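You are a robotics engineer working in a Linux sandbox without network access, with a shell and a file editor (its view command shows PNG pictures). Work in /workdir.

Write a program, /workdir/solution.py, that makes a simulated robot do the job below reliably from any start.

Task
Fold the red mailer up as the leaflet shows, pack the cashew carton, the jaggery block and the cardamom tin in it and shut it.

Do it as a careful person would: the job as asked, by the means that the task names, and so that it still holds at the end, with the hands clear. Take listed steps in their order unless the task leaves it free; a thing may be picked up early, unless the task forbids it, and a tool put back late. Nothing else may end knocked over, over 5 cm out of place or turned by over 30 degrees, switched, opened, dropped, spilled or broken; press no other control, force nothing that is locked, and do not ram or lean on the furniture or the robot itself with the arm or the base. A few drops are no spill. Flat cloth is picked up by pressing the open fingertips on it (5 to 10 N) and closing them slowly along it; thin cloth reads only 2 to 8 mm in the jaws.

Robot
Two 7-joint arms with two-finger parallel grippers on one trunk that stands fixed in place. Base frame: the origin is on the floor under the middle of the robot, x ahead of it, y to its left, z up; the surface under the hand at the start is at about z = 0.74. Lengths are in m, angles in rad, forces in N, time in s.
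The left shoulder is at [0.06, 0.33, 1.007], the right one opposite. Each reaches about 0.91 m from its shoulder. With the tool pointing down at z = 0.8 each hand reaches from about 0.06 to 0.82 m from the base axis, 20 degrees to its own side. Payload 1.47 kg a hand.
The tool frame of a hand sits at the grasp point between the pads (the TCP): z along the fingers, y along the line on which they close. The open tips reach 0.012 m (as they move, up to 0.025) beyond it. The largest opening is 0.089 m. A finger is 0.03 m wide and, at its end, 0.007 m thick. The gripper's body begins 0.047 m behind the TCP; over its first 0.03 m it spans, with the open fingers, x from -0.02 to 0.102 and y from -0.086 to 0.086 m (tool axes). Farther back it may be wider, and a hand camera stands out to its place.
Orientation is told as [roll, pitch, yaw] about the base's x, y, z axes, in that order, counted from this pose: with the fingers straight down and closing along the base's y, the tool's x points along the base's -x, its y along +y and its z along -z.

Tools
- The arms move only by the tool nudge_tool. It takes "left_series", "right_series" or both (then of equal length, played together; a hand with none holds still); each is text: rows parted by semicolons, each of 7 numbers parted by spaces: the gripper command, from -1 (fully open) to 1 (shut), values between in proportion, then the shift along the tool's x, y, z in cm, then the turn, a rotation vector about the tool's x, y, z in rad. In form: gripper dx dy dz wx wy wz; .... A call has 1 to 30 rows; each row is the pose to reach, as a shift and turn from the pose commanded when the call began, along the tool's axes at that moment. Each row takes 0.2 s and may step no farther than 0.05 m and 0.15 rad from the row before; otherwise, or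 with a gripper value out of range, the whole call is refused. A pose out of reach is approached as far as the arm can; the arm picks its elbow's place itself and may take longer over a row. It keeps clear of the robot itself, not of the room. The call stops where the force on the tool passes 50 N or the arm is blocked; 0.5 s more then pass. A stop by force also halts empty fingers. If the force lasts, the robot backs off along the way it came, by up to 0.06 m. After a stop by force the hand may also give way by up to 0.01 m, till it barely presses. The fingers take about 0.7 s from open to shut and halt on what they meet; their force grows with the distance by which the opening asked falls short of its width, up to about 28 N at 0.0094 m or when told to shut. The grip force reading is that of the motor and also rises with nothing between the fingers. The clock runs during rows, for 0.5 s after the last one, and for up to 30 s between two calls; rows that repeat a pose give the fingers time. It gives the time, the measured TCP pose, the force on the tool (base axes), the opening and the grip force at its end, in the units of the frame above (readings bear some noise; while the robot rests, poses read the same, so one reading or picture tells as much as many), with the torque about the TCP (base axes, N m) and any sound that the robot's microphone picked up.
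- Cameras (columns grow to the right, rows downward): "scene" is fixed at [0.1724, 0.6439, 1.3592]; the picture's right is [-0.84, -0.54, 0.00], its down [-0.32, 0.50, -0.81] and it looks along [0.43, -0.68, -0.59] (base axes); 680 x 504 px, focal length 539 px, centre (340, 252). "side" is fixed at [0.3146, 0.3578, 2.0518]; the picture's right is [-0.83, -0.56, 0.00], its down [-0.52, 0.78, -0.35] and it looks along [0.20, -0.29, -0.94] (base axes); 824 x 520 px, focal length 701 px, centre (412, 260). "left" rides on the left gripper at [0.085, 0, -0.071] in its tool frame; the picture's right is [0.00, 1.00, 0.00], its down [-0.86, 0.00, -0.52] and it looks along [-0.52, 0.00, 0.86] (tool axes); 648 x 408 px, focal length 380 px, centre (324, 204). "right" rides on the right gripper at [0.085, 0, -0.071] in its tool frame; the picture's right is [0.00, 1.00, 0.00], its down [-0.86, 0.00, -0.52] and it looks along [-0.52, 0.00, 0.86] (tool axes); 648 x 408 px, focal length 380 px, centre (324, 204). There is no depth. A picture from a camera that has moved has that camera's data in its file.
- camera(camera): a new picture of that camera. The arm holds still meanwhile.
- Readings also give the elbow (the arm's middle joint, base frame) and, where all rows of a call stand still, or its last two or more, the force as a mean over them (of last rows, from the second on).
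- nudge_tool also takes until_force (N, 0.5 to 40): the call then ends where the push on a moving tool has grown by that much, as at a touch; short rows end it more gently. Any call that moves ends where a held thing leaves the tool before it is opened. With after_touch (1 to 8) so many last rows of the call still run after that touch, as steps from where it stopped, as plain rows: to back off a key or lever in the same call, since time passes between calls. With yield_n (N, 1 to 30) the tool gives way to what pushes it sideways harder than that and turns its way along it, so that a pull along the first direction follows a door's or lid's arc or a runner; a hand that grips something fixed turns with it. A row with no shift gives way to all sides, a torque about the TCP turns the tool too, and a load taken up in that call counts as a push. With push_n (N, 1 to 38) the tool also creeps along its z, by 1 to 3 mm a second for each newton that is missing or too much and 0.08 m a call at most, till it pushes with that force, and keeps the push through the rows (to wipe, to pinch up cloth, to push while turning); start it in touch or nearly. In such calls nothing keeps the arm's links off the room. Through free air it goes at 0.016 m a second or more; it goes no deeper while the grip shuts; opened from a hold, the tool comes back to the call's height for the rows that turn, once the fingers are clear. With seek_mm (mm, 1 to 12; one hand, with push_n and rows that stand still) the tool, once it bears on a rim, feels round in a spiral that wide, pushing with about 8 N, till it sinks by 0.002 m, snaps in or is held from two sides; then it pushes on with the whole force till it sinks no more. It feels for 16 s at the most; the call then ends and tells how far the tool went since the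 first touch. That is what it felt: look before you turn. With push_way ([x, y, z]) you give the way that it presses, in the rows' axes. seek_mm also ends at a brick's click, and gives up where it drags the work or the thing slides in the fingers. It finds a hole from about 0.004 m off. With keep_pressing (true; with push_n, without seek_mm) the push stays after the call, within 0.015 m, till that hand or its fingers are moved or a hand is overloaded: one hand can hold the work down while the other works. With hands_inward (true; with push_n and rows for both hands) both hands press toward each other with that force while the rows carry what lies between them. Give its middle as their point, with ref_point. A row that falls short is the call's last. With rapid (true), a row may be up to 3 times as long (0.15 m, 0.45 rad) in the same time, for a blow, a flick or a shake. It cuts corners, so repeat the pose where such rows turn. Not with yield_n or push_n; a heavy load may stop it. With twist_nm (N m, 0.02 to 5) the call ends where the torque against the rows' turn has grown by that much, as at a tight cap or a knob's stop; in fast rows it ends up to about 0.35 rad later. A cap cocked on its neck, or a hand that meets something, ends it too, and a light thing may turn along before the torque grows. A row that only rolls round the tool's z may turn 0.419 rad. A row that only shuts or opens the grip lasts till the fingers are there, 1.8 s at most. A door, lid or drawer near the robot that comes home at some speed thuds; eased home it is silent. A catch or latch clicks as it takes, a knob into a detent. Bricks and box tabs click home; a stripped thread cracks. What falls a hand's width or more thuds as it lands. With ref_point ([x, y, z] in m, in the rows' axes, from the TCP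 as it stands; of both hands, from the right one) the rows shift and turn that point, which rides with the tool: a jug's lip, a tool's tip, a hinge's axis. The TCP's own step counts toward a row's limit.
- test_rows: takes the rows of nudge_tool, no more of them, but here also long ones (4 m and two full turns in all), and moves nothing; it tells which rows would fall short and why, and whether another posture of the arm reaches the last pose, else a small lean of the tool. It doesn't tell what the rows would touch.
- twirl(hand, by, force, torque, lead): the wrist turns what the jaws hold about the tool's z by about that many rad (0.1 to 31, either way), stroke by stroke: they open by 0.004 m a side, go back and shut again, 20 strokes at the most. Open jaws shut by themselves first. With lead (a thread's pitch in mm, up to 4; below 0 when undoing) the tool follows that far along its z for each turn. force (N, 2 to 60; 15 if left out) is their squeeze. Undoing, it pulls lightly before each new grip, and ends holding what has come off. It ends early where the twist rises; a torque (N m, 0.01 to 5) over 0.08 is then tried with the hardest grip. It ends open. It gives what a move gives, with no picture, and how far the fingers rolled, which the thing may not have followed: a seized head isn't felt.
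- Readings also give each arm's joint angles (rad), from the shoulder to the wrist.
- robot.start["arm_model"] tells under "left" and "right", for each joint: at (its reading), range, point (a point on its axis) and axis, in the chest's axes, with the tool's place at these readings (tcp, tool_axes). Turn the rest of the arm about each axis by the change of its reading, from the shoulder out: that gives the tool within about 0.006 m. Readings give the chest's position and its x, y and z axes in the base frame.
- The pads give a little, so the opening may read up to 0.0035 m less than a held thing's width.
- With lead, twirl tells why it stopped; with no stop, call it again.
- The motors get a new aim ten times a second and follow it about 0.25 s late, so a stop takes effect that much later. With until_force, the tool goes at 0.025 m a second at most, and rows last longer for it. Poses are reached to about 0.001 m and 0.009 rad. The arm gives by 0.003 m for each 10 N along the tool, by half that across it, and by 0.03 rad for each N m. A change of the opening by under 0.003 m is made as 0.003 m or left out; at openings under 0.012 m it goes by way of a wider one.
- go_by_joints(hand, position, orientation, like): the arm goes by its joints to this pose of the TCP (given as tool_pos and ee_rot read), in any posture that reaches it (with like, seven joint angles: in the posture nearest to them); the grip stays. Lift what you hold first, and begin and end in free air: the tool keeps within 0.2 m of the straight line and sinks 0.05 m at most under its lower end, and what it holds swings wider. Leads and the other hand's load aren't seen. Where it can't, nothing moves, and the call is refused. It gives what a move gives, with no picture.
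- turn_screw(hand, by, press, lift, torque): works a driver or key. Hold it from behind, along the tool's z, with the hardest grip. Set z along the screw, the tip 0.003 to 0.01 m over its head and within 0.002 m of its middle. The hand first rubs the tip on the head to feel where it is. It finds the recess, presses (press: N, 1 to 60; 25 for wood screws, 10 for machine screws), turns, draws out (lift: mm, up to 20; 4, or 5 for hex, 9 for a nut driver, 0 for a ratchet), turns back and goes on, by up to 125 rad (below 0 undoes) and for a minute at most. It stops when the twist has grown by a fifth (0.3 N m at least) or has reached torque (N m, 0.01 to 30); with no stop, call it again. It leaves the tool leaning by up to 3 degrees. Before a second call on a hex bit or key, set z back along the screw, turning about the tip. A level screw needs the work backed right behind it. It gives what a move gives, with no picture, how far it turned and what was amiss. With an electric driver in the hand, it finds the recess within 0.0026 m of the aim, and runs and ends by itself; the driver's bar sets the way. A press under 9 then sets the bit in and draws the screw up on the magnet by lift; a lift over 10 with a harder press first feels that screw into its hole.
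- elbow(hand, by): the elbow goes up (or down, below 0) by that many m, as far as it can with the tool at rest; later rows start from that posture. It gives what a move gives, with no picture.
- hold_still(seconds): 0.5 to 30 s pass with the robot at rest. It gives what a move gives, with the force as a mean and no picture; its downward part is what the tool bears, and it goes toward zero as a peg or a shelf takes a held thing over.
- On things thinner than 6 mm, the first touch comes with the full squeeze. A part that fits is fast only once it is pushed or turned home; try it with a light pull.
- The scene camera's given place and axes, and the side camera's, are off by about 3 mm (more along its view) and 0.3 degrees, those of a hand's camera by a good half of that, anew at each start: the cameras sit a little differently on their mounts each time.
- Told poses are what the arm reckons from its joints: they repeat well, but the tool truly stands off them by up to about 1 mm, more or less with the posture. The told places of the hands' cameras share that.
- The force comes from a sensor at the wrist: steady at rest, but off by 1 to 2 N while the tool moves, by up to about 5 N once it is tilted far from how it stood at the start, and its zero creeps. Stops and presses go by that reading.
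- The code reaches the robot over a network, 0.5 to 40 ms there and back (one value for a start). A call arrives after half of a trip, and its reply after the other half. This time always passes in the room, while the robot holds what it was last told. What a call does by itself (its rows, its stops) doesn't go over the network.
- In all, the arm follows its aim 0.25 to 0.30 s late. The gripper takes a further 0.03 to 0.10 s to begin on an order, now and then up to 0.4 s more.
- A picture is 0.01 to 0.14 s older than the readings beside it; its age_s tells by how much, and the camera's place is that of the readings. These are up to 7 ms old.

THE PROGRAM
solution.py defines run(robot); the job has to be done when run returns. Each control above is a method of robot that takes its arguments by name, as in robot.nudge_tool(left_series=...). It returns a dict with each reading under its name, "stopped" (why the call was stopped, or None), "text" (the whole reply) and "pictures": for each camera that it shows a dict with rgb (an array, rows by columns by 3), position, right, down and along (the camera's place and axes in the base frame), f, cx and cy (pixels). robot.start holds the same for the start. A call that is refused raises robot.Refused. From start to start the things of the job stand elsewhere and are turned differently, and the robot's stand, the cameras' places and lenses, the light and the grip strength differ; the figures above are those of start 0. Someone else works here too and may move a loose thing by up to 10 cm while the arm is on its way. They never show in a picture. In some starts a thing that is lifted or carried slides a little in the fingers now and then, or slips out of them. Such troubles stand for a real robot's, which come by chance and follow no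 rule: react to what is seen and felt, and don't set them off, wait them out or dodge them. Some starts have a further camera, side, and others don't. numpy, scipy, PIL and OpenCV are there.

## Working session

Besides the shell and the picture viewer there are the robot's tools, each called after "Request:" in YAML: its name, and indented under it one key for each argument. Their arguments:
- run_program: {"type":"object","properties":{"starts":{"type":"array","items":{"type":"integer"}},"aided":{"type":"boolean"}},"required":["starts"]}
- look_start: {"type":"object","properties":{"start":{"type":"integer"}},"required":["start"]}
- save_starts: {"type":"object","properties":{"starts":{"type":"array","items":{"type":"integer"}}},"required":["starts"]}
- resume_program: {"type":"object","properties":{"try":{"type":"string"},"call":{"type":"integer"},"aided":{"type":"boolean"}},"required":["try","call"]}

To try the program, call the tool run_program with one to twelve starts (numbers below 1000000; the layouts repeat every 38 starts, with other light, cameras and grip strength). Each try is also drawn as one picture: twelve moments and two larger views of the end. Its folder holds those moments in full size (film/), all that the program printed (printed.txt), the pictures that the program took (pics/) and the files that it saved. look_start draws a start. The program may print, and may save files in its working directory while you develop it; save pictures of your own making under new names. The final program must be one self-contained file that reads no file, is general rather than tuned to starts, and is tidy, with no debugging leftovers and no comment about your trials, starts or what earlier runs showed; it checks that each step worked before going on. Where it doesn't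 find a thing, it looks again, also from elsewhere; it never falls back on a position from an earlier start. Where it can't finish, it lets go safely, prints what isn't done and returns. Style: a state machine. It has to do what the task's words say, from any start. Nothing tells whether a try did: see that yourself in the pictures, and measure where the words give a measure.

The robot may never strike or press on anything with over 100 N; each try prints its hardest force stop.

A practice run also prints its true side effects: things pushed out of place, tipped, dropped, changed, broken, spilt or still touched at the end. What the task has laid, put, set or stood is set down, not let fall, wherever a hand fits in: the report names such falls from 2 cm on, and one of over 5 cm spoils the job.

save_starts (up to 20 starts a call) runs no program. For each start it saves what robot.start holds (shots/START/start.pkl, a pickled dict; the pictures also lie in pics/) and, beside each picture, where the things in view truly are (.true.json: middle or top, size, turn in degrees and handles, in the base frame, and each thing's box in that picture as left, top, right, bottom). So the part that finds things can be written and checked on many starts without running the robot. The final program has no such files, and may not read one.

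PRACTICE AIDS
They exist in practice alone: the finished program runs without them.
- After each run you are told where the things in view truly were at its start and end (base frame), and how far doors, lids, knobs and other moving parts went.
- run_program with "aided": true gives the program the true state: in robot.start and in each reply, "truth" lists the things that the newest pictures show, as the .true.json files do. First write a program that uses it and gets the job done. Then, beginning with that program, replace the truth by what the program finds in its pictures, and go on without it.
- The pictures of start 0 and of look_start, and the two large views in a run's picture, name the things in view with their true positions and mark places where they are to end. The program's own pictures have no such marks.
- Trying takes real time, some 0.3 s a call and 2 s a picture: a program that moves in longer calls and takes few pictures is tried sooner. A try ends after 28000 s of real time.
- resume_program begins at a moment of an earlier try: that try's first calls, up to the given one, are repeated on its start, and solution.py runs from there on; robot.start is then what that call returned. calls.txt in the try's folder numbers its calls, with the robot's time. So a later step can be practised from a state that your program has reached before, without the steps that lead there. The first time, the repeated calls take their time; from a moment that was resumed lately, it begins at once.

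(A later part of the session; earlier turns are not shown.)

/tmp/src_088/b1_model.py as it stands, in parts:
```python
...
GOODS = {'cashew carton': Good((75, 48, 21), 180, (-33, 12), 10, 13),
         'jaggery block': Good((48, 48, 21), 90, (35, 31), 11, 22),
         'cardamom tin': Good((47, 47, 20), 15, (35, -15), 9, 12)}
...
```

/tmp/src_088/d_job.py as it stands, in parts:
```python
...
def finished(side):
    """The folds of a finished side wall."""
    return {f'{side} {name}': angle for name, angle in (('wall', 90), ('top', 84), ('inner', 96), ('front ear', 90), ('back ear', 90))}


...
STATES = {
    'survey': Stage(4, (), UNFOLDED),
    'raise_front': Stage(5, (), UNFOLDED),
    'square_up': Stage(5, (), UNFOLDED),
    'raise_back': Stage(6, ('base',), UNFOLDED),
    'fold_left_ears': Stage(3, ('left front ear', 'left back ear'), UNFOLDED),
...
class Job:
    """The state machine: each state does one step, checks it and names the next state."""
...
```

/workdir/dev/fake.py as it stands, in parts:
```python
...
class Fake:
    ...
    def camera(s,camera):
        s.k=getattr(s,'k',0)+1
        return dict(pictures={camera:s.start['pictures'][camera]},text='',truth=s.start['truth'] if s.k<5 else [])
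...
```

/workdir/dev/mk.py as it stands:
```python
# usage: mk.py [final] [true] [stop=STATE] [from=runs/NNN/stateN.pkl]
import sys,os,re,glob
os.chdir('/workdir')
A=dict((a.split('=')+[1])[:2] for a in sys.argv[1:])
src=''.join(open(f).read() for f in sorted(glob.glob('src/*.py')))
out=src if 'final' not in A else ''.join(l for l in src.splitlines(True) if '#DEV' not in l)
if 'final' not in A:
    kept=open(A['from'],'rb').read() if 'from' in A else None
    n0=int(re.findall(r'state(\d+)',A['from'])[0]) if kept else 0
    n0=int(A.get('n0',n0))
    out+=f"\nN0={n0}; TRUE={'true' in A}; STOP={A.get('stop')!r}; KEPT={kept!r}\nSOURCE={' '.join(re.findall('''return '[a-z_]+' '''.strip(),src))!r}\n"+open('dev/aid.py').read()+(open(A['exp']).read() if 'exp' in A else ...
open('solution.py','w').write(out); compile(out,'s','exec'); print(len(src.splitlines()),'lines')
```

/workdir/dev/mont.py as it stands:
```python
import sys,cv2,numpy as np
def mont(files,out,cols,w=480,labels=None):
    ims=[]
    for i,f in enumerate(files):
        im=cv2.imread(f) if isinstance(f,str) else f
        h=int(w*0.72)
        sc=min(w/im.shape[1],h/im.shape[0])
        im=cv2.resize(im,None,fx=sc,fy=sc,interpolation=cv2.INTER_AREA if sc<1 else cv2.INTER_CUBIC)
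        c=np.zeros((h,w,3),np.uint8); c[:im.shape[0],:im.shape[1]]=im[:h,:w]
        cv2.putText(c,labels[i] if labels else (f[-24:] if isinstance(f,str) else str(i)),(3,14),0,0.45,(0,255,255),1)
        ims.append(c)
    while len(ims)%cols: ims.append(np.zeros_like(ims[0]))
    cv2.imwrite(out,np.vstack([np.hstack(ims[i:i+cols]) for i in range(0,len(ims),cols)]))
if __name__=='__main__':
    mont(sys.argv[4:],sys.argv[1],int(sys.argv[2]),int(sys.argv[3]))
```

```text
truly, parts that move: red mailer right front ear turns from 90 (shut) to 0 (open) degrees: -0 at the start, -5.2 to 152.8 on the way, 89.5 at the end; red mailer right outer wall turns from 90 (shut) to 0 (open) degrees: -0 at the start, -0.1 to 90.5 on the way, 89.6 at the end; red mailer front wall turns from 90 (shut) to 0 (open) degrees: 0 at the start, 0 to 137.4 on the way, 89.4 at the end; red mailer right wall top turns from 90 (shut) to 0 (open) degrees: 0 at the start, -2.7 to 89.4 on the way, 85.1 at the end; red mailer right inner wall turns from 90 (shut) to 0 (open) degrees: 0 at the start, 0 to 140.9 on the way, 94.3 at the end; red mailer right back ear turns from 90 (shut) to 0 (open) degrees: 0 at the start, -6.7 to 149.5 on the way, 89.5 at the end; red mailer back wall turns from 90 (shut) to 0 (open) degrees: -0 at the start, -0 to 91.1 on the way, 90.8 at the end; red mailer left front ear turns from 90 (shut) to 0 (open) degrees: -0 at the start, -5.2 to 152.5 on the way, 89.5 at the end
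The mailer is folded, packed and shut.

start 41078: the program ran to its end; ended at 793 s after 418 calls; force stops 0; side effects: none; picture: runs/088_start41078/film.png
truly, at the start (base frame, m): red mailer middle [0.497, 0.132, 0.741], turned -117.0 degrees; cashew carton middle [0.546, -0.286, 0.758], turned -115.0 degrees; red mailer inside top [0.501, 0.13, 0.743], turned -117.0 degrees; jaggery block middle [0.458, -0.25, 0.758], turned -108.0 degrees; cardamom tin middle [0.634, -0.323, 0.758], turned -112.0 degrees; red mailer right outer wall middle [0.44, 0.018, 0.741], turned to -0.0 degrees (shut 90.0, open 0.0); red mailer front wall middle [0.415, 0.174, 0.741], turned to 0.0 degrees (shut 90.0, open 0.0); red mailer right front ear middle [0.363, 0.07, 0.741], turned to -0.0 degrees (shut 90.0, open 0.0); red mailer right wall top middle [0.423, -0.015, 0.741], turned to 0.0 degrees (shut 90.0, open 0.0); red mailer back wall middle [0.58, 0.089, 0.741], turned to -0.0 degrees (shut 90.0, open 0.0); red mailer right back ear middle [0.526, -0.014, 0.741], turned to 0.0 degrees (shut 90.0, open 0.0); red mailer right inner wall middle [0.406, -0.048, 0.741], turned to 0.0 degrees (shut 90.0, open 0.0); red mailer left outer wall middle [0.555, 0.245, 0.741], turned to -0.0 degrees (shut 90.0, open 0.0); red mailer left front ear middle [0.469, 0.277, 0.741], turned to -0.0 degrees (shut 90.0, open 0.0); red mailer left back ear middle [0.632, 0.194, 0.741], turned to 0.0 degrees (shut 90.0, open 0.0); red mailer lid middle [0.662, 0.048, 0.741], turned to -0.0 degrees (shut 90.0, open 0.0)
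truly, at the end (base frame, m): red mailer middle [0.566, 0.084, 0.741], turned -85.0 degrees; red mailer right wall top middle [0.573, -0.005, 0.81], turned to 87.1 degrees (shut 90.0, open 0.0); red mailer left wall top middle [0.558, 0.174, 0.809], turned to 91.2 degrees (shut 90.0, open 0.0); red mailer right lid wing middle [0.574, 0.002, 0.782], turned to 88.9 degrees (shut 90.0, open 0.0); red mailer right outer wall middle [0.573, -0.009, 0.776], turned to 89.6 degrees (shut 90.0, open 0.0); red mailer right inner wall middle [0.573, -0.002, 0.776], turned to 92.5 degrees (shut 90.0, open 0.0); red mailer left lid wing middle [0.56, 0.167, 0.782], turned to 89.1 degrees (shut 90.0, open 0.0); red mailer left outer wall middle [0.558, 0.178, 0.776], turned to 89.6 degrees (shut 90.0, open 0.0); red mailer left inner wall middle [0.559, 0.171, 0.776], turned to 88.2 degrees (shut 90.0, open 0.0); red mailer lid middle [0.566, 0.084, 0.807], turned to 91.5 degrees (shut 90.0, open 0.0); red mailer tuck flap middle [0.51, 0.08, 0.774], turned to 88.1 degrees (shut 90.0, open 0.0); red mailer front wall middle [0.507, 0.08, 0.775], turned to 89.6 degrees (shut 90.0, open 0.0); red mailer back wall middle [0.624, 0.089, 0.776], turned to 90.8 degrees (shut 90.0, open 0.0); goods board middle [0.546, -0.286, 0.744], turned -112.0 degrees; blue napkin middle [0.692, 0.519, 0.754], its own corners [[0.714, 0.55, 0.741], [0.767, 0.498, 0.742], [0.74, 0.467, 0.749], [0.6, 0.602, 0.741]], 33% lying open; mailer leaflet middle [0.93, 0.091, 0.873], turned -93.0 degrees
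truly, parts that move: red mailer right outer wall turns from 90 (shut) to 0 (open) degrees: -0 at the start, -0.3 to 90.5 on the way, 89.6 at the end; red mailer front wall turns from 90 (shut) to 0 (open) degrees: 0 at the start, 0 to 137.9 on the way, 89.6 at the end; red mailer right front ear turns from 90 (shut) to 0 (open) degrees: -0 at the start, -6.2 to 153.9 on the way, 89.5 at the end; red mailer right wall top turns from 90 (shut) to 0 (open) degrees: 0 at the start, -2.8 to 91.2 on the way, 87.1 at the end; red mailer back wall turns from 90 (shut) to 0 (open) degrees: -0 at the start, -0 to 91.1 on the way, 90.8 at the end; red mailer right back ear turns from 90 (shut) to 0 (open) degrees: 0 at the start, -7.2 to 149.3 on the way, 89.5 at the end; red mailer right inner wall turns from 90 (shut) to 0 (open) degrees: 0 at the start, 0 to 140.7 on the way, 92.5 at the end; red mailer left outer wall turns from 90 (shut) to 0 (open) degrees: -0 at the start, -0 to 90.5 on the way, 89.6 at the end
The mailer is folded, packed and shut.

start 42105: the program ran to its end; ended at 843 s after 449 calls; force stops 1, the hardest at 50 N; side effects: none; picture: runs/088_start42105/film.png
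truly, at the start (base frame, m): red mailer middle [0.549, 0.246, 0.741], turned -88.0 degrees; cashew carton middle [0.618, -0.102, 0.758], turned -105.0 degrees; red mailer inside top [0.553, 0.246, 0.743], turned -88.0 degrees; jaggery block middle [0.525, -0.083, 0.758], turned -98.0 degrees; cardamom tin middle [0.711, -0.122, 0.758], turned -102.0 degrees; folded red t-shirt middle [0.612, -0.519, 0.771], turned -89.0 degrees; folded teal t-shirt middle [0.615, -0.515, 0.75], turned -91.0 degrees; red mailer front wall middle [0.456, 0.242, 0.741], turned to 0.0 degrees (shut 90.0, open 0.0); red mailer right front ear middle [0.461, 0.126, 0.741], turned to -0.0 degrees (shut 90.0, open 0.0); red mailer right outer wall middle [0.553, 0.118, 0.741], turned to -0.0 degrees (shut 90.0, open 0.0); red mailer left front ear middle [0.453, 0.359, 0.741], turned to -0.0 degrees (shut 90.0, open 0.0); red mailer right wall top middle [0.555, 0.081, 0.741], turned to 0.0 degrees (shut 90.0, open 0.0); red mailer right inner wall middle [0.556, 0.044, 0.741], turned to 0.0 degrees (shut 90.0, open 0.0); red mailer left outer wall middle [0.544, 0.373, 0.741], turned to -0.0 degrees (shut 90.0, open 0.0); red mailer back wall middle [0.642, 0.249, 0.741], turned to -0.0 degrees (shut 90.0, open 0.0); red mailer right back ear middle [0.645, 0.133, 0.741], turned to 0.0 degrees (shut 90.0, open 0.0)
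truly, at the end (base frame, m): red mailer middle [0.563, 0.222, 0.741], turned -85.0 degrees; red mailer left wall top middle [0.556, 0.312, 0.809], turned to 92.6 degrees (shut 90.0, open 0.0); red mailer right wall top middle [0.57, 0.133, 0.81], turned to 84.2 degrees (shut 90.0, open 0.0); red mailer left lid wing middle [0.558, 0.305, 0.782], turned to 89.1 degrees (shut 90.0, open 0.0); red mailer right lid wing middle [0.571, 0.14, 0.782], turned to 89.1 degrees (shut 90.0, open 0.0); red mailer left outer wall middle [0.555, 0.316, 0.776], turned to 89.6 degrees (shut 90.0, open 0.0); red mailer right outer wall middle [0.571, 0.129, 0.776], turned to 89.6 degrees (shut 90.0, open 0.0); red mailer right inner wall middle [0.57, 0.136, 0.777], turned to 95.2 degrees (shut 90.0, open 0.0); red mailer left inner wall middle [0.556, 0.309, 0.776], turned to 86.8 degrees (shut 90.0, open 0.0); red mailer lid middle [0.564, 0.222, 0.807], turned to 91.5 degrees (shut 90.0, open 0.0); red mailer tuck flap middle [0.507, 0.218, 0.774], turned to 88.1 degrees (shut 90.0, open 0.0); red mailer front wall middle [0.504, 0.218, 0.775], turned to 89.3 degrees (shut 90.0, open 0.0); red mailer back wall middle [0.621, 0.227, 0.776], turned to 90.8 degrees (shut 90.0, open 0.0); goods board middle [0.618, -0.102, 0.744], turned -102.0 degrees; blue napkin middle [0.793, 0.669, 0.754], its own corners [[0.814, 0.699, 0.741], [0.868, 0.647, 0.742], [0.84, 0.617, 0.749], [0.701, 0.751, 0.741]], 33% lying open
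truly, parts that move: red mailer front wall turns from 90 (shut) to 0 (open) degrees: 0 at the start, 0 to 135.4 on the way, 89.3 at the end; red mailer right front ear turns from 90 (shut) to 0 (open) degrees: -0 at the start, -2.1 to 152.2 on the way, 89.5 at the end; red mailer right outer wall turns from 90 (shut) to 0 (open) degrees: -0 at the start, -0 to 90.5 on the way, 89.6 at the end; red mailer left front ear turns from 90 (shut) to 0 (open) degrees: -0 at the start, -2.1 to 153.1 on the way, 89.5 at the end; red mailer right wall top turns from 90 (shut) to 0 (open) degrees: 0 at the start, -2.4 to 88.5 on the way, 84.2 at the end; red mailer right inner wall turns from 90 (shut) to 0 (open) degrees: 0 at the start, 0 to 140.7 on the way, 95.2 at the end; red mailer left outer wall turns from 90 (shut) to 0 (open) degrees: -0 at the start, -0 to 90.5 on the way, 89.6 at the end; red mailer back wall turns from 90 (shut) to 0 (open) degrees: -0 at the start, -0 to 91.1 on the way, 90.8 at the end
raise_front: stopped in row 5 (right hand): the force on the tool passed its limit at 50 N (the readings are from after the stop); the commanded pose is now the measured one
The mailer is folded, packed and shut.

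start 43132: the program ran to its end; ended at 859 s after 466 calls; force stops 0; side effects: none; picture: runs/088_start43132/film.png
truly, at the start (base frame, m): red mailer middle [0.579, 0.258, 0.741], turned -121.0 degrees; cashew carton middle [0.736, -0.127, 0.758], turned 66.0 degrees; red mailer inside top [0.583, 0.256, 0.743], turned -121.0 degrees; jaggery block middle [0.825, -0.16, 0.758], turned 73.0 degrees; cardamom tin middle [0.647, -0.093, 0.758], turned 69.0 degrees; red mailer right front ear middle [0.441, 0.206, 0.741], turned to -0.0 degrees (shut 90.0, open 0.0); red mailer right outer wall middle [0.513, 0.149, 0.741], turned to -0.0 degrees (shut 90.0, open 0.0); red mailer right wall top middle [0.494, 0.117, 0.741], turned to 0.0 degrees (shut 90.0, open 0.0); red mailer front wall middle [0.5, 0.306, 0.741], turned to 0.0 degrees (shut 90.0, open 0.0); red mailer right inner wall middle [0.475, 0.086, 0.741], turned to 0.0 degrees (shut 90.0, open 0.0); red mailer right back ear middle [0.597, 0.112, 0.741], turned to 0.0 degrees (shut 90.0, open 0.0); goods board middle [0.736, -0.127, 0.744], turned 69.0 degrees; red mailer left front ear middle [0.561, 0.405, 0.741], turned to -0.0 degrees (shut 90.0, open 0.0); red mailer back wall middle [0.659, 0.21, 0.741], turned to -0.0 degrees (shut 90.0, open 0.0); red mailer left outer wall middle [0.645, 0.368, 0.741], turned to -0.0 degrees (shut 90.0, open 0.0); red mailer right lid wing middle [0.682, 0.071, 0.741], turned to 0.0 degrees (shut 90.0, open 0.0)
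truly, at the end (base frame, m): red mailer middle [0.565, 0.202, 0.741], turned -86.0 degrees; red mailer right wall top middle [0.571, 0.112, 0.81], turned to 87.2 degrees (shut 90.0, open 0.0); red mailer left wall top middle [0.558, 0.292, 0.809], turned to 91.1 degrees (shut 90.0, open 0.0); red mailer right lid wing middle [0.572, 0.12, 0.782], turned to 88.7 degrees (shut 90.0, open 0.0); red mailer right outer wall middle [0.571, 0.108, 0.776], turned to 89.6 degrees (shut 90.0, open 0.0); red mailer left lid wing middle [0.56, 0.284, 0.782], turned to 89.1 degrees (shut 90.0, open 0.0); red mailer right inner wall middle [0.571, 0.115, 0.776], turned to 92.5 degrees (shut 90.0, open 0.0); red mailer left outer wall middle [0.558, 0.295, 0.776], turned to 89.6 degrees (shut 90.0, open 0.0); red mailer left inner wall middle [0.558, 0.288, 0.776], turned to 88.3 degrees (shut 90.0, open 0.0); red mailer lid middle [0.565, 0.202, 0.807], turned to 91.5 degrees (shut 90.0, open 0.0); red mailer tuck flap middle [0.509, 0.198, 0.774], turned to 88.1 degrees (shut 90.0, open 0.0); red mailer front wall middle [0.505, 0.198, 0.775], turned to 89.4 degrees (shut 90.0, open 0.0); red mailer back wall middle [0.623, 0.206, 0.776], turned to 90.8 degrees (shut 90.0, open 0.0); goods board middle [0.736, -0.127, 0.744], turned 69.0 degrees
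truly, parts that move: red mailer right front ear turns from 90 (shut) to 0 (open) degrees: -0 at the start, -4.9 to 152.3 on the way, 89.5 at the end; red mailer right outer wall turns from 90 (shut) to 0 (open) degrees: -0 at the start, -0.1 to 90.5 on the way, 89.6 at the end; red mailer right wall top turns from 90 (shut) to 0 (open) degrees: 0 at the start, -2.6 to 91.4 on the way, 87.2 at the end; red mailer front wall turns from 90 (shut) to 0 (open) degrees: 0 at the start, 0 to 137.2 on the way, 89.4 at the end; red mailer right inner wall turns from 90 (shut) to 0 (open) degrees: 0 at the start, 0 to 139.9 on the way, 92.5 at the end; red mailer right back ear turns from 90 (shut) to 0 (open) degrees: 0 at the start, -6.7 to 148.6 on the way, 89.5 at the end; red mailer left front ear turns from 90 (shut) to 0 (open) degrees: -0 at the start, -4.9 to 152.2 on the way, 89.5 at the end; red mailer back wall turns from 90 (shut) to 0 (open) degrees: -0 at the start, -0 to 91.1 on the way, 90.8 at the end
pack: what the hand held slipped out
The mailer is folded, packed and shut.

start 44159: the program ran to its end; ended at 860 s after 459 calls; force stops 0; side effects: none; picture: runs/088_start44159/film.png
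truly, at the start (base frame, m): red mailer middle [0.572, 0.297, 0.741], turned -81.0 degrees; cashew carton middle [0.644, -0.183, 0.758], turned -151.0 degrees; red mailer inside top [0.576, 0.297, 0.743], turned -81.0 degrees; jaggery block middle [0.593, -0.103, 0.758], turned -144.0 degrees; cardamom tin middle [0.694, -0.264, 0.758], turned -148.0 degrees; red mailer front wall middle [0.481, 0.282, 0.741], turned to 0.0 degrees (shut 90.0, open 0.0); red mailer right front ear middle [0.5, 0.167, 0.741], turned to -0.0 degrees (shut 90.0, open 0.0); red mailer left front ear middle [0.463, 0.397, 0.741], turned to -0.0 degrees (shut 90.0, open 0.0); red mailer right outer wall middle [0.592, 0.171, 0.741], turned to -0.0 degrees (shut 90.0, open 0.0); red mailer right wall top middle [0.598, 0.134, 0.741], turned to 0.0 degrees (shut 90.0, open 0.0); red mailer left outer wall middle [0.552, 0.423, 0.741], turned to -0.0 degrees (shut 90.0, open 0.0); red mailer back wall middle [0.664, 0.311, 0.741], turned to -0.0 degrees (shut 90.0, open 0.0); red mailer right inner wall middle [0.604, 0.098, 0.741], turned to 0.0 degrees (shut 90.0, open 0.0); red mailer left wall top middle [0.546, 0.46, 0.741], turned to 0.0 degrees (shut 90.0, open 0.0); red mailer right back ear middle [0.681, 0.196, 0.741], turned to 0.0 degrees (shut 90.0, open 0.0); red mailer left back ear middle [0.644, 0.426, 0.741], turned to 0.0 degrees (shut 90.0, open 0.0)
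truly, at the end (base frame, m): red mailer middle [0.567, 0.202, 0.741], turned -86.0 degrees; red mailer right wall top middle [0.573, 0.112, 0.81], turned to 85.0 degrees (shut 90.0, open 0.0); red mailer left wall top middle [0.56, 0.292, 0.809], turned to 91.4 degrees (shut 90.0, open 0.0); red mailer right lid wing middle [0.574, 0.12, 0.782], turned to 89.1 degrees (shut 90.0, open 0.0); red mailer left lid wing middle [0.562, 0.285, 0.782], turned to 89.1 degrees (shut 90.0, open 0.0); red mailer right outer wall middle [0.574, 0.109, 0.776], turned to 89.6 degrees (shut 90.0, open 0.0); red mailer right inner wall middle [0.573, 0.116, 0.777], turned to 94.4 degrees (shut 90.0, open 0.0); red mailer left outer wall middle [0.56, 0.296, 0.776], turned to 89.6 degrees (shut 90.0, open 0.0); red mailer left inner wall middle [0.56, 0.289, 0.776], turned to 88.0 degrees (shut 90.0, open 0.0); red mailer lid middle [0.567, 0.202, 0.807], turned to 91.5 degrees (shut 90.0, open 0.0); red mailer tuck flap middle [0.511, 0.198, 0.774], turned to 88.1 degrees (shut 90.0, open 0.0); red mailer front wall middle [0.508, 0.198, 0.775], turned to 89.5 degrees (shut 90.0, open 0.0); red mailer back wall middle [0.625, 0.207, 0.776], turned to 90.8 degrees (shut 90.0, open 0.0); goods board middle [0.644, -0.183, 0.744], turned -148.0 degrees; blue napkin middle [0.843, 0.619, 0.754], its own corners [[0.864, 0.649, 0.741], [0.918, 0.597, 0.742], [0.89, 0.567, 0.749], [0.751, 0.701, 0.741]], 33% lying open
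truly, parts that move: red mailer front wall turns from 90 (shut) to 0 (open) degrees: 0 at the start, 0 to 131.4 on the way, 89.5 at the end; red mailer right front ear turns from 90 (shut) to 0 (open) degrees: -0 at the start, -0 to 153.1 on the way, 89.5 at the end; red mailer left front ear turns from 90 (shut) to 0 (open) degrees: -0 at the start, -0 to 151.7 on the way, 89.5 at the end; red mailer right outer wall turns from 90 (shut) to 0 (open) degrees: -0 at the start, -0.4 to 90.5 on the way, 89.6 at the end; red mailer right wall top turns from 90 (shut) to 0 (open) degrees: 0 at the start, -2.6 to 89.9 on the way, 85 at the end; red mailer left outer wall turns from 90 (shut) to 0 (open) degrees: -0 at the start, -0 to 90.5 on the way, 89.6 at the end; red mailer back wall turns from 90 (shut) to 0 (open) degrees: -0 at the start, -0 to 91.1 on the way, 90.8 at the end; red mailer right inner wall turns from 90 (shut) to 0 (open) degrees: 0 at the start, 0 to 140.8 on the way, 94.4 at the end
pack: what the hand held slipped out
shut_lid: the lid is not down
The mailer is folded, packed and shut.

start 45186: the program ran to its end; ended at 903 s after 455 calls; force stops 0; side effects: none; picture: runs/088_start45186/film.png
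truly, at the start (base frame, m): red mailer middle [0.604, 0.241, 0.741], turned -49.0 degrees; cashew carton middle [0.692, -0.076, 0.758], turned 73.0 degrees; red mailer inside top [0.607, 0.244, 0.743], turned -49.0 degrees; jaggery block middle [0.784, -0.099, 0.758], turned 80.0 degrees; cardamom tin middle [0.6, -0.052, 0.758], turned 76.0 degrees; red mailer left front ear middle [0.459, 0.269, 0.741], turned to -0.0 degrees (shut 90.0, open 0.0); red mailer front wall middle [0.534, 0.18, 0.741], turned to 0.0 degrees (shut 90.0, open 0.0); goods board middle [0.692, -0.076, 0.744], turned 76.0 degrees; red mailer right front ear middle [0.611, 0.093, 0.741], turned to -0.0 degrees (shut 90.0, open 0.0); red mailer left outer wall middle [0.521, 0.337, 0.741], turned to -0.0 degrees (shut 90.0, open 0.0); red mailer left wall top middle [0.496, 0.366, 0.741], turned to 0.0 degrees (shut 90.0, open 0.0); red mailer left inner wall middle [0.472, 0.394, 0.741], turned to 0.0 degrees (shut 90.0, open 0.0); red mailer left back ear middle [0.597, 0.389, 0.741], turned to 0.0 degrees (shut 90.0, open 0.0); red mailer right wall top middle [0.712, 0.116, 0.741], turned to 0.0 degrees (shut 90.0, open 0.0); red mailer right outer wall middle [0.687, 0.144, 0.741], turned to -0.0 degrees (shut 90.0, open 0.0); red mailer right inner wall middle [0.736, 0.088, 0.741], turned to 0.0 degrees (shut 90.0, open 0.0)
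truly, at the end (base frame, m): red mailer middle [0.563, 0.244, 0.741], turned -89.0 degrees; cashew carton middle [0.566, 0.277, 0.753], turned 2.0 degrees; red mailer inside top [0.567, 0.244, 0.743], turned -89.0 degrees; jaggery block middle [0.589, 0.209, 0.753], turned 90.0 degrees; cardamom tin middle [0.534, 0.208, 0.753], turned 72.0 degrees; red mailer left lid wing middle [0.582, 0.34, 0.859], turned to 56.4 degrees (shut 90.0, open 0.0); red mailer right lid wing middle [0.582, 0.154, 0.858], turned to 70.6 degrees (shut 90.0, open 0.0); red mailer left wall top middle [0.561, 0.334, 0.81], turned to 89.8 degrees (shut 90.0, open 0.0); red mailer right wall top middle [0.564, 0.153, 0.81], turned to 85.5 degrees (shut 90.0, open 0.0); red mailer left front ear middle [0.529, 0.333, 0.774], turned to 89.5 degrees (shut 90.0, open 0.0); red mailer left outer wall middle [0.561, 0.337, 0.776], turned to 89.6 degrees (shut 90.0, open 0.0); red mailer right front ear middle [0.532, 0.153, 0.774], turned to 89.5 degrees (shut 90.0, open 0.0); red mailer right outer wall middle [0.564, 0.15, 0.776], turned to 89.6 degrees (shut 90.0, open 0.0); red mailer left inner wall middle [0.561, 0.33, 0.776], turned to 89.6 degrees (shut 90.0, open 0.0); red mailer right inner wall middle [0.564, 0.157, 0.777], turned to 93.9 degrees (shut 90.0, open 0.0); red mailer tuck flap middle [0.578, 0.244, 0.948], turned to 1.3 degrees (shut 90.0, open 0.0)
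truly, parts that move: red mailer left front ear turns from 90 (shut) to 0 (open) degrees: -0 at the start, -1.7 to 152.6 on the way, 89.5 at the end; red mailer front wall turns from 90 (shut) to 0 (open) degrees: 0 at the start, 0 to 135.2 on the way, 90.5 at the end; red mailer right front ear turns from 90 (shut) to 0 (open) degrees: -0 at the start, -1.7 to 151.7 on the way, 89.5 at the end; red mailer left outer wall turns from 90 (shut) to 0 (open) degrees: -0 at the start, -0 to 90.5 on the way, 89.6 at the end; red mailer left wall top turns from 90 (shut) to 0 (open) degrees: 0 at the start, -2.8 to 91.2 on the way, 89.8 at the end; red mailer left inner wall turns from 90 (shut) to 0 (open) degrees: 0 at the start, 0 to 140.5 on the way, 89.6 at the end; red mailer left back ear turns from 90 (shut) to 0 (open) degrees: 0 at the start, -7.1 to 148.6 on the way, 89.5 at the end; red mailer right wall top turns from 90 (shut) to 0 (open) degrees: 0 at the start, -2.7 to 90 on the way, 85.5 at the end
crease_tuck: the left hand cannot get there
letting go: the left hand cannot get there
crease_tuck: the left hand cannot get there
letting go: the left hand cannot get there
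crease_tuck: the left hand cannot get there
letting go: the left hand cannot get there
Not done: the mailer is not shut

start 46213: the program ran to its end; ended at 772 s after 414 calls; force stops 0; side effects: none; picture: runs/088_start46213/film.png
truly, at the start (base frame, m): red mailer middle [0.49, 0.022, 0.741], turned -107.0 degrees; cashew carton middle [0.565, -0.359, 0.758], turned 44.0 degrees; red mailer inside top [0.494, 0.021, 0.743], turned -107.0 degrees; jaggery block middle [0.635, -0.424, 0.758], turned 51.0 degrees; cardamom tin middle [0.495, -0.295, 0.758], turned 47.0 degrees; red mailer front wall middle [0.401, 0.05, 0.741], turned to 0.0 degrees (shut 90.0, open 0.0); red mailer left front ear middle [0.437, 0.16, 0.741], turned to -0.0 degrees (shut 90.0, open 0.0); red mailer left outer wall middle [0.528, 0.144, 0.741], turned to -0.0 degrees (shut 90.0, open 0.0); red mailer left wall top middle [0.539, 0.179, 0.741], turned to 0.0 degrees (shut 90.0, open 0.0); red mailer back wall middle [0.579, -0.006, 0.741], turned to -0.0 degrees (shut 90.0, open 0.0); red mailer right front ear middle [0.367, -0.062, 0.741], turned to -0.0 degrees (shut 90.0, open 0.0); red mailer left back ear middle [0.612, 0.105, 0.741], turned to 0.0 degrees (shut 90.0, open 0.0); red mailer right outer wall middle [0.452, -0.1, 0.741], turned to -0.0 degrees (shut 90.0, open 0.0); red mailer left inner wall middle [0.55, 0.214, 0.741], turned to 0.0 degrees (shut 90.0, open 0.0); goods board middle [0.565, -0.359, 0.744], turned 47.0 degrees; red mailer right back ear middle [0.542, -0.117, 0.741], turned to 0.0 degrees (shut 90.0, open 0.0)
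truly, at the end (base frame, m): red mailer middle [0.564, 0.082, 0.741], turned -86.0 degrees; red mailer right wall top middle [0.571, -0.008, 0.81], turned to 85.5 degrees (shut 90.0, open 0.0); red mailer left wall top middle [0.557, 0.172, 0.81], turned to 89.7 degrees (shut 90.0, open 0.0); red mailer right lid wing middle [0.572, 0.0, 0.782], turned to 89.1 degrees (shut 90.0, open 0.0); red mailer left lid wing middle [0.559, 0.164, 0.782], turned to 89.1 degrees (shut 90.0, open 0.0); red mailer right outer wall middle [0.572, -0.011, 0.776], turned to 89.6 degrees (shut 90.0, open 0.0); red mailer left outer wall middle [0.557, 0.176, 0.776], turned to 89.6 degrees (shut 90.0, open 0.0); red mailer right inner wall middle [0.571, -0.004, 0.777], turned to 93.9 degrees (shut 90.0, open 0.0); red mailer left inner wall middle [0.558, 0.168, 0.776], turned to 89.7 degrees (shut 90.0, open 0.0); red mailer lid middle [0.565, 0.082, 0.807], turned to 91.5 degrees (shut 90.0, open 0.0); red mailer tuck flap middle [0.508, 0.078, 0.774], turned to 88.1 degrees (shut 90.0, open 0.0); red mailer front wall middle [0.505, 0.078, 0.775], turned to 89.4 degrees (shut 90.0, open 0.0); red mailer back wall middle [0.623, 0.087, 0.776], turned to 90.8 degrees (shut 90.0, open 0.0); goods board middle [0.565, -0.359, 0.744], turned 47.0 degrees; blue napkin middle [0.742, 0.469, 0.754], its own corners [[0.764, 0.5, 0.741], [0.817, 0.448, 0.742], [0.79, 0.417, 0.749], [0.65, 0.552, 0.741]], 33% lying open
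truly, parts that move: red mailer front wall turns from 90 (shut) to 0 (open) degrees: 0 at the start, 0 to 138 on the way, 89.4 at the end; red mailer left front ear turns from 90 (shut) to 0 (open) degrees: -0 at the start, -6.3 to 153.9 on the way, 89.5 at the end; red mailer left outer wall turns from 90 (shut) to 0 (open) degrees: -0 at the start, -0 to 90.4 on the way, 89.6 at the end; red mailer left wall top turns from 90 (shut) to 0 (open) degrees: 0 at the start, -2.8 to 91.1 on the way, 89.7 at the end; red mailer back wall turns from 90 (shut) to 0 (open) degrees: -0 at the start, -0 to 91.1 on the way, 90.8 at the end; red mailer right front ear turns from 90 (shut) to 0 (open) degrees: -0 at the start, -6.3 to 153.1 on the way, 89.5 at the end; red mailer left back ear turns from 90 (shut) to 0 (open) degrees: 0 at the start, 0 to 146.7 on the way, 89.5 at the end; red mailer right outer wall turns from 90 (shut) to 0 (open) degrees: -0 at the start, -0 to 90.5 on the way, 89.6 at the end
The mailer is folded, packed and shut.

start 47240: the program ran to its end; ended at 719 s after 398 calls; force stops 0; side effects: none; picture: runs/088_start47240/film.png
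truly, at the start (base frame, m): red mailer middle [0.449, 0.205, 0.741], turned -86.0 degrees; cashew carton middle [0.645, -0.242, 0.758], turned 166.0 degrees; red mailer inside top [0.453, 0.205, 0.743], turned -86.0 degrees; jaggery block middle [0.663, -0.148, 0.758], turned 173.0 degrees; cardamom tin middle [0.628, -0.335, 0.758], turned 169.0 degrees; red mailer front wall middle [0.357, 0.199, 0.741], turned to 0.0 degrees (shut 90.0, open 0.0); red mailer back wall middle [0.542, 0.211, 0.741], turned to -0.0 degrees (shut 90.0, open 0.0); red mailer left front ear middle [0.35, 0.315, 0.741], turned to -0.0 degrees (shut 90.0, open 0.0); red mailer right front ear middle [0.366, 0.083, 0.741], turned to -0.0 degrees (shut 90.0, open 0.0); red mailer left outer wall middle [0.44, 0.332, 0.741], turned to -0.0 degrees (shut 90.0, open 0.0); red mailer right outer wall middle [0.458, 0.078, 0.741], turned to -0.0 degrees (shut 90.0, open 0.0); red mailer right inner wall middle [0.463, 0.004, 0.741], turned to 0.0 degrees (shut 90.0, open 0.0); red mailer left wall top middle [0.438, 0.369, 0.741], turned to 0.0 degrees (shut 90.0, open 0.0); red mailer right wall top middle [0.46, 0.04, 0.741], turned to 0.0 degrees (shut 90.0, open 0.0); goods board middle [0.645, -0.242, 0.744], turned 169.0 degrees; red mailer left back ear middle [0.533, 0.327, 0.741], turned to 0.0 degrees (shut 90.0, open 0.0)
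truly, at the end (base frame, m): red mailer middle [0.562, 0.129, 0.741], turned -86.0 degrees; red mailer right wall top middle [0.569, 0.039, 0.81], turned to 86.0 degrees (shut 90.0, open 0.0); red mailer left wall top middle [0.556, 0.219, 0.809], turned to 92.2 degrees (shut 90.0, open 0.0); red mailer left lid wing middle [0.558, 0.211, 0.782], turned to 89.1 degrees (shut 90.0, open 0.0); red mailer right lid wing middle [0.57, 0.047, 0.782], turned to 89.1 degrees (shut 90.0, open 0.0); red mailer left outer wall middle [0.555, 0.222, 0.776], turned to 89.6 degrees (shut 90.0, open 0.0); red mailer right outer wall middle [0.569, 0.036, 0.776], turned to 89.6 degrees (shut 90.0, open 0.0); red mailer right inner wall middle [0.569, 0.043, 0.777], turned to 93.4 degrees (shut 90.0, open 0.0); red mailer left inner wall middle [0.556, 0.215, 0.776], turned to 87.2 degrees (shut 90.0, open 0.0); red mailer lid middle [0.563, 0.129, 0.807], turned to 91.5 degrees (shut 90.0, open 0.0); red mailer tuck flap middle [0.506, 0.125, 0.774], turned to 88.1 degrees (shut 90.0, open 0.0); red mailer front wall middle [0.503, 0.124, 0.775], turned to 89.3 degrees (shut 90.0, open 0.0); red mailer back wall middle [0.621, 0.133, 0.776], turned to 90.8 degrees (shut 90.0, open 0.0); goods board middle [0.645, -0.242, 0.744], turned 169.0 degrees; blue napkin middle [0.692, 0.519, 0.754], its own corners [[0.714, 0.55, 0.741], [0.767, 0.498, 0.742], [0.74, 0.467, 0.749], [0.6, 0.602, 0.741]], 33% lying open; mailer leaflet middle [0.96, 0.085, 0.873], turned -92.0 degrees
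truly, parts that move: red mailer front wall turns from 90 (shut) to 0 (open) degrees: 0 at the start, 0 to 137.8 on the way, 89.3 at the end; red mailer back wall turns from 90 (shut) to 0 (open) degrees: -0 at the start, -0 to 91.1 on the way, 90.8 at the end; red mailer left front ear turns from 90 (shut) to 0 (open) degrees: -0 at the start, -6 to 153.1 on the way, 89.5 at the end; red mailer right front ear turns from 90 (shut) to 0 (open) degrees: -0 at the start, -6 to 152.2 on the way, 89.5 at the end; red mailer left outer wall turns from 90 (shut) to 0 (open) degrees: -0 at the start, -0 to 90.5 on the way, 89.6 at the end; red mailer right outer wall turns from 90 (shut) to 0 (open) degrees: -0 at the start, -0 to 90.4 on the way, 89.6 at the end; red mailer right inner wall turns from 90 (shut) to 0 (open) degrees: 0 at the start, 0 to 140.5 on the way, 93.4 at the end; red mailer left wall top turns from 90 (shut) to 0 (open) degrees: 0 at the start, -2.7 to 94.1 on the way, 92.2 at the end
The mailer is folded, packed and shut.

start 48267: the program ran to its end; ended at 769 s after 413 calls; force stops 0; side effects: none; picture: runs/088_start48267/film.png
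truly, at the start (base frame, m): red mailer middle [0.459, 0.155, 0.741], turned -101.0 degrees; cashew carton middle [0.502, -0.255, 0.758], turned 67.0 degrees; red mailer inside top [0.463, 0.154, 0.743], turned -101.0 degrees; jaggery block middle [0.591, -0.288, 0.758], turned 74.0 degrees; cardamom tin middle [0.413, -0.222, 0.758], turned 70.0 degrees; red mailer right outer wall middle [0.435, 0.03, 0.741], turned to -0.0 degrees (shut 90.0, open 0.0); red mailer back wall middle [0.551, 0.138, 0.741], turned to -0.0 degrees (shut 90.0, open 0.0); red mailer right back ear middle [0.527, 0.024, 0.741], turned to 0.0 degrees (shut 90.0, open 0.0); red mailer right wall top middle [0.428, -0.007, 0.741], turned to 0.0 degrees (shut 90.0, open 0.0); red mailer front wall middle [0.368, 0.173, 0.741], turned to 0.0 degrees (shut 90.0, open 0.0); red mailer right front ear middle [0.347, 0.058, 0.741], turned to -0.0 degrees (shut 90.0, open 0.0); red mailer right inner wall middle [0.421, -0.043, 0.741], turned to 0.0 degrees (shut 90.0, open 0.0); goods board middle [0.502, -0.255, 0.744], turned 70.0 degrees; red mailer left outer wall middle [0.483, 0.28, 0.741], turned to -0.0 degrees (shut 90.0, open 0.0); red mailer right lid wing middle [0.62, 0.015, 0.741], turned to 0.0 degrees (shut 90.0, open 0.0); red mailer lid middle [0.64, 0.12, 0.741], turned to -0.0 degrees (shut 90.0, open 0.0)
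truly, at the end (base frame, m): red mailer middle [0.567, 0.081, 0.741], turned -86.0 degrees; red mailer right wall top middle [0.574, -0.009, 0.81], turned to 85.3 degrees (shut 90.0, open 0.0); red mailer left wall top middle [0.56, 0.171, 0.81], turned to 90.1 degrees (shut 90.0, open 0.0); red mailer right lid wing middle [0.574, -0.001, 0.782], turned to 89.1 degrees (shut 90.0, open 0.0); red mailer right outer wall middle [0.574, -0.012, 0.776], turned to 89.6 degrees (shut 90.0, open 0.0); red mailer left lid wing middle [0.562, 0.164, 0.782], turned to 89.1 degrees (shut 90.0, open 0.0); red mailer right inner wall middle [0.573, -0.005, 0.777], turned to 94.2 degrees (shut 90.0, open 0.0); red mailer left outer wall middle [0.56, 0.175, 0.776], turned to 89.6 degrees (shut 90.0, open 0.0); red mailer left inner wall middle [0.56, 0.168, 0.776], turned to 89.3 degrees (shut 90.0, open 0.0); red mailer lid middle [0.567, 0.081, 0.807], turned to 91.5 degrees (shut 90.0, open 0.0); red mailer tuck flap middle [0.511, 0.077, 0.774], turned to 88.1 degrees (shut 90.0, open 0.0); red mailer front wall middle [0.508, 0.077, 0.775], turned to 89.5 degrees (shut 90.0, open 0.0); red mailer back wall middle [0.625, 0.086, 0.776], turned to 90.8 degrees (shut 90.0, open 0.0); goods board middle [0.502, -0.255, 0.744], turned 70.0 degrees; mailer leaflet middle [0.931, 0.09, 0.873], turned -91.0 degrees; blue napkin middle [0.692, 0.569, 0.754], its own corners [[0.714, 0.6, 0.741], [0.767, 0.548, 0.742], [0.74, 0.517, 0.749], [0.6, 0.652, 0.741]], 33% lying open
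truly, parts that move: red mailer right outer wall turns from 90 (shut) to 0 (open) degrees: -0 at the start, -0.3 to 90.5 on the way, 89.6 at the end; red mailer back wall turns from 90 (shut) to 0 (open) degrees: -0 at the start, -0 to 91.1 on the way, 90.8 at the end; red mailer right back ear turns from 90 (shut) to 0 (open) degrees: 0 at the start, -7.1 to 149.2 on the way, 89.5 at the end; red mailer right wall top turns from 90 (shut) to 0 (open) degrees: 0 at the start, -2.7 to 89.4 on the way, 85.3 at the end; red mailer front wall turns from 90 (shut) to 0 (open) degrees: 0 at the start, 0 to 137.2 on the way, 89.5 at the end; red mailer right front ear turns from 90 (shut) to 0 (open) degrees: -0 at the start, -4.9 to 152.5 on the way, 89.5 at the end; red mailer right inner wall turns from 90 (shut) to 0 (open) degrees: 0 at the start, 0 to 140.7 on the way, 94.2 at the end; red mailer left outer wall turns from 90 (shut) to 0 (open) degrees: -0 at the start, -0 to 90.5 on the way, 89.6 at the end
slide_over: it found no way there; nothing moved
The mailer is folded, packed and shut.

start 49294: the program ran to its end; ended at 767 s after 399 calls; force stops 0; side effects: none; picture: runs/088_start49294/film.png
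truly, at the start (base frame, m): red mailer middle [0.537, 0.168, 0.741], turned -70.0 degrees; cashew carton middle [0.575, -0.195, 0.758], turned -128.0 degrees; red mailer inside top [0.541, 0.169, 0.743], turned -70.0 degrees; jaggery block middle [0.498, -0.141, 0.758], turned -121.0 degrees; cardamom tin middle [0.653, -0.25, 0.758], turned -125.0 degrees; red mailer front wall middle [0.45, 0.136, 0.741], turned to 0.0 degrees (shut 90.0, open 0.0); red mailer left front ear middle [0.412, 0.246, 0.741], turned to -0.0 degrees (shut 90.0, open 0.0); red mailer right front ear middle [0.491, 0.027, 0.741], turned to -0.0 degrees (shut 90.0, open 0.0); red mailer left outer wall middle [0.494, 0.288, 0.741], turned to -0.0 degrees (shut 90.0, open 0.0); red mailer right outer wall middle [0.581, 0.048, 0.741], turned to -0.0 degrees (shut 90.0, open 0.0); red mailer left wall top middle [0.481, 0.323, 0.741], turned to 0.0 degrees (shut 90.0, open 0.0); red mailer back wall middle [0.625, 0.199, 0.741], turned to -0.0 degrees (shut 90.0, open 0.0); red mailer right wall top middle [0.594, 0.013, 0.741], turned to 0.0 degrees (shut 90.0, open 0.0); red mailer left inner wall middle [0.469, 0.357, 0.741], turned to 0.0 degrees (shut 90.0, open 0.0); red mailer left back ear middle [0.584, 0.308, 0.741], turned to 0.0 degrees (shut 90.0, open 0.0); red mailer right back ear middle [0.663, 0.089, 0.741], turned to 0.0 degrees (shut 90.0, open 0.0)
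truly, at the end (base frame, m): red mailer middle [0.566, 0.172, 0.741], turned -86.0 degrees; red mailer right wall top middle [0.573, 0.082, 0.81], turned to 86.0 degrees (shut 90.0, open 0.0); red mailer left wall top middle [0.559, 0.262, 0.81], turned to 88.5 degrees (shut 90.0, open 0.0); red mailer left lid wing middle [0.561, 0.254, 0.782], turned to 89.1 degrees (shut 90.0, open 0.0); red mailer right lid wing middle [0.574, 0.09, 0.782], turned to 89.1 degrees (shut 90.0, open 0.0); red mailer left outer wall middle [0.559, 0.265, 0.776], turned to 89.6 degrees (shut 90.0, open 0.0); red mailer right outer wall middle [0.573, 0.079, 0.776], turned to 89.6 degrees (shut 90.0, open 0.0); red mailer right inner wall middle [0.573, 0.086, 0.777], turned to 93.4 degrees (shut 90.0, open 0.0); red mailer left inner wall middle [0.56, 0.258, 0.776], turned to 90.9 degrees (shut 90.0, open 0.0); red mailer lid middle [0.567, 0.172, 0.807], turned to 91.5 degrees (shut 90.0, open 0.0); red mailer tuck flap middle [0.51, 0.167, 0.774], turned to 88.1 degrees (shut 90.0, open 0.0); red mailer front wall middle [0.507, 0.167, 0.775], turned to 89.5 degrees (shut 90.0, open 0.0); red mailer back wall middle [0.625, 0.176, 0.776], turned to 90.8 degrees (shut 90.0, open 0.0); goods board middle [0.575, -0.195, 0.744], turned -125.0 degrees; blue napkin middle [0.792, 0.619, 0.754], its own corners [[0.814, 0.65, 0.741], [0.867, 0.598, 0.742], [0.84, 0.567, 0.749], [0.7, 0.702, 0.741]], 33% lying open
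truly, parts that move: red mailer front wall turns from 90 (shut) to 0 (open) degrees: 0 at the start, 0 to 137.5 on the way, 89.5 at the end; red mailer left front ear turns from 90 (shut) to 0 (open) degrees: -0 at the start, -5.4 to 152.8 on the way, 89.5 at the end; red mailer right front ear turns from 90 (shut) to 0 (open) degrees: -0 at the start, -5.4 to 152.6 on the way, 89.5 at the end; red mailer left outer wall turns from 90 (shut) to 0 (open) degrees: -0 at the start, -0 to 90.4 on the way, 89.6 at the end; red mailer right outer wall turns from 90 (shut) to 0 (open) degrees: -0 at the start, -0.1 to 90.5 on the way, 89.6 at the end; red mailer left wall top turns from 90 (shut) to 0 (open) degrees: 0 at the start, -2.8 to 89.7 on the way, 88.5 at the end; red mailer back wall turns from 90 (shut) to 0 (open) degrees: -0 at the start, -0 to 91.1 on the way, 90.8 at the end; red mailer right wall top turns from 90 (shut) to 0 (open) degrees: 0 at the start, -2.6 to 90.3 on the way, 86 at the end
The mailer is folded, packed and shut.
```

```bash
cd /workdir; D=runs/088_start45186; tail -110 $D/calls.txt | awk '{printf "%s:%s%s ", $1,$2,($4=="nudge_tool"?"":substr($4,1,3))}'; echo; ls $D/pics | grep "scene.png" | tail -8 | tr '\n' ' '; ls $D/film; python3 dev/mont.py /tmp/m.png 3 520 $(ls $D/pics/*_scene.png | tail -6) $(ls $D/film/*.png | tail -3)
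```

```text
346:664.2 347:669.1 348:670.7 349:672.2 350:675.7 351:677.6 352:677.6cam 353:677.7cam 354:677.8cam 355:677.8cam 356:684.6 357:688.2 358:690.5 359:693.3 360:694.2 361:695.1 362:698.5 363:701.1 364:706.4 365:708.1 366:710.5go_ 367:712.6 368:714.8 369:716.5 370:718.0 371:718.8 372:720.3 373:723.2go_ 374:725.6go_ 375:728.7 376:728.7cam 377:728.8cam 378:728.9cam 379:728.9cam 380:736.7 381:741.6 382:742.9 383:744.5 384:748.8 385:750.9 386:752.8 387:752.9cam 388:752.9cam 389:753.0cam 390:753.1cam 391:761.7 392:765.3 393:766.8 394:769.7 395:770.7 396:771.6 397:775.1 398:777.5 399:780.3 400:782.1 401:787.5go_ 402:790.2 403:792.5 404:794.6 405:796.8 406:797.5 407:799.6 408:802.5go_ 409:804.9go_ 410:808.4 411:808.4cam 412:808.5cam 413:808.5cam 414:808.6cam 415:816.7 416:821.2 417:823.1 418:824.6 419:829.5 420:831.2 421:833.1 422:833.2cam 423:833.2cam 424:833.3cam 425:833.4cam 426:841.5 427:845.1 428:846.9 429:849.8 430:851.6 431:853.1 432:856.6 433:859.3 434:862.3 435:863.2 436:867.6go_ 437:870.4 438:873.3 439:874.6 440:877.2 441:877.9 442:879.2 443:883.0go_ 444:885.3go_ 445:888.6 446:888.6cam 447:888.7cam 448:888.7cam 449:888.8cam 450:895.3 451:896.0 452:897.8 453:900.1 454:901.0 455:902.8 
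358_scene.png 370_scene.png 386_scene.png 411_scene.png 422_scene.png 447_scene.png 458_scene.png 483_scene.png 00_0s.png
01_68s.png
02_102s.png
03_154s.png
04_246s.png
05_334s.png
06_452s.png
07_565s.png
08_632s.png
09_729s.png
10_809s.png
11_903s.png
```

View /tmp/m.png

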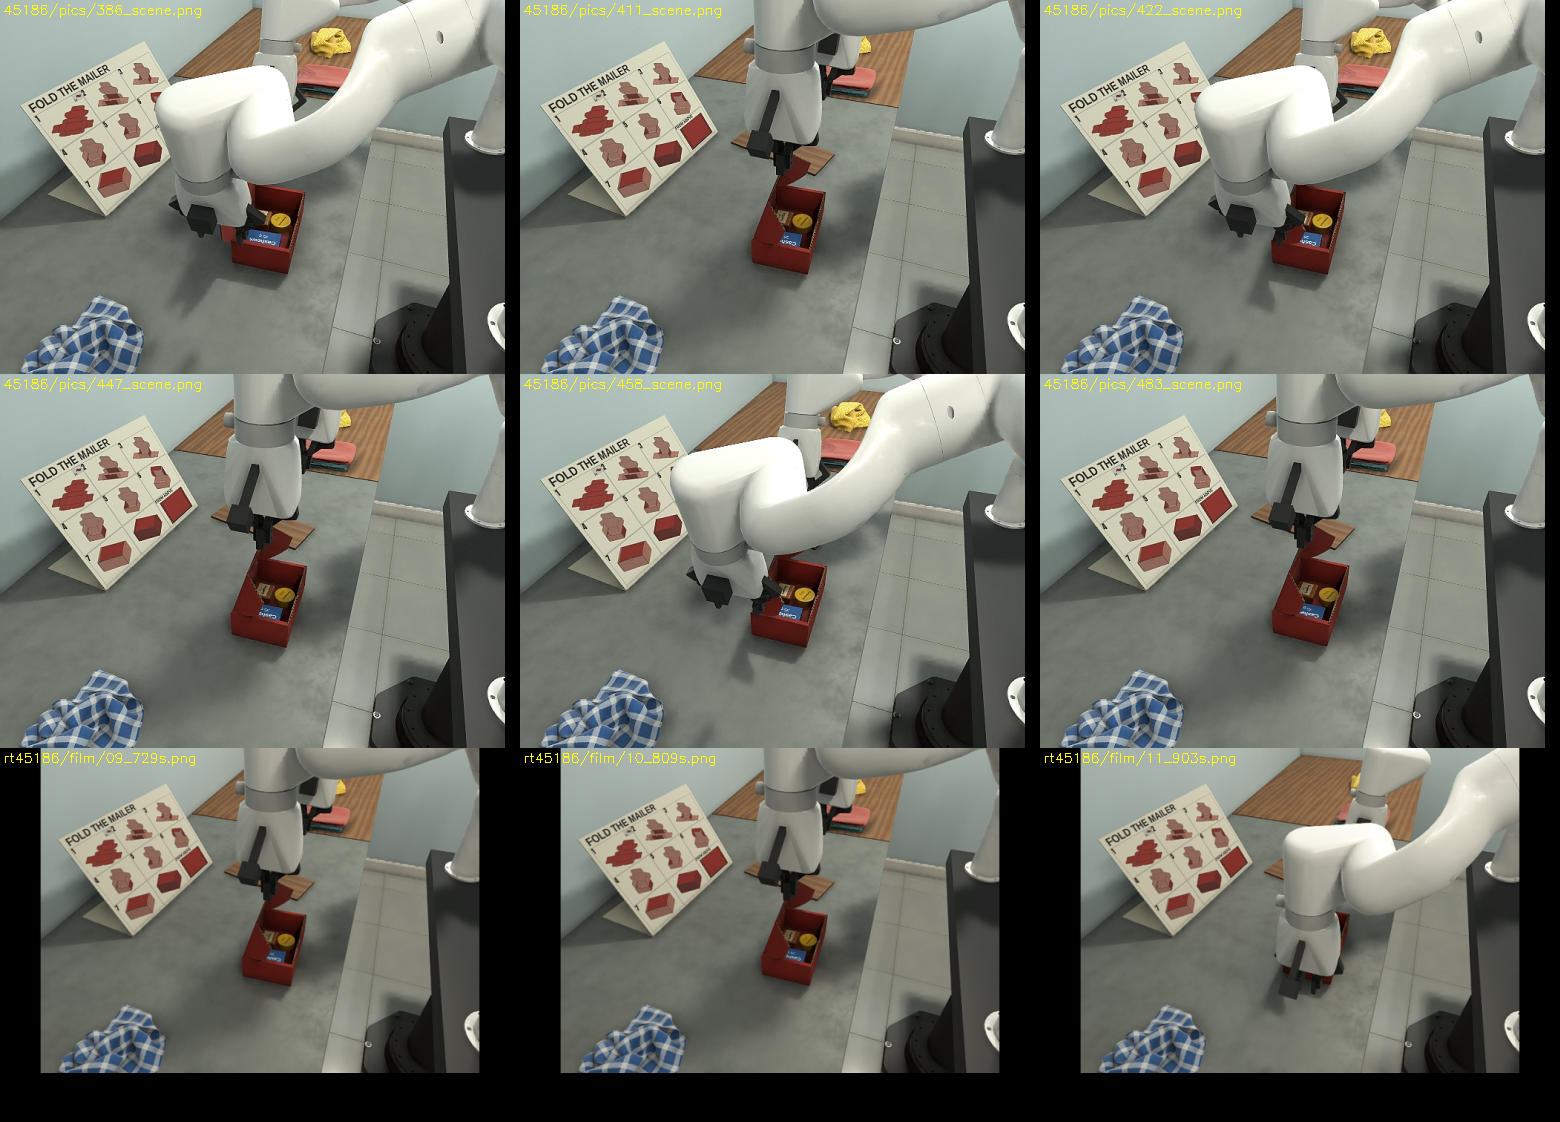

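```bash
cd /workdir && cat > /tmp/e4.py <<'EOF'

_run=Job.run
def _from_truth(self,state):
    spy=self.robot
    for c in ('left','right','scene'): spy.camera(camera=c)
    self.mailer.place=spy.P.copy()
    self.mailer.folds.update({**finished('left'),**finished('right'),'front':90,'back':90,'lid':35,'left wing':88,'right wing':88})
    self.packed=list(GOODS); self.left.pinching=True; self.left.gap=0
    return _run(self,'crease_tuck')
Job.run=_from_truth
STATES['crease_tuck']=STATES['crease_tuck']._replace(visits=1)
EOF
python3 dev/mk.py n0=359 exp=/tmp/e4.py
```

```text
1578 lines
```

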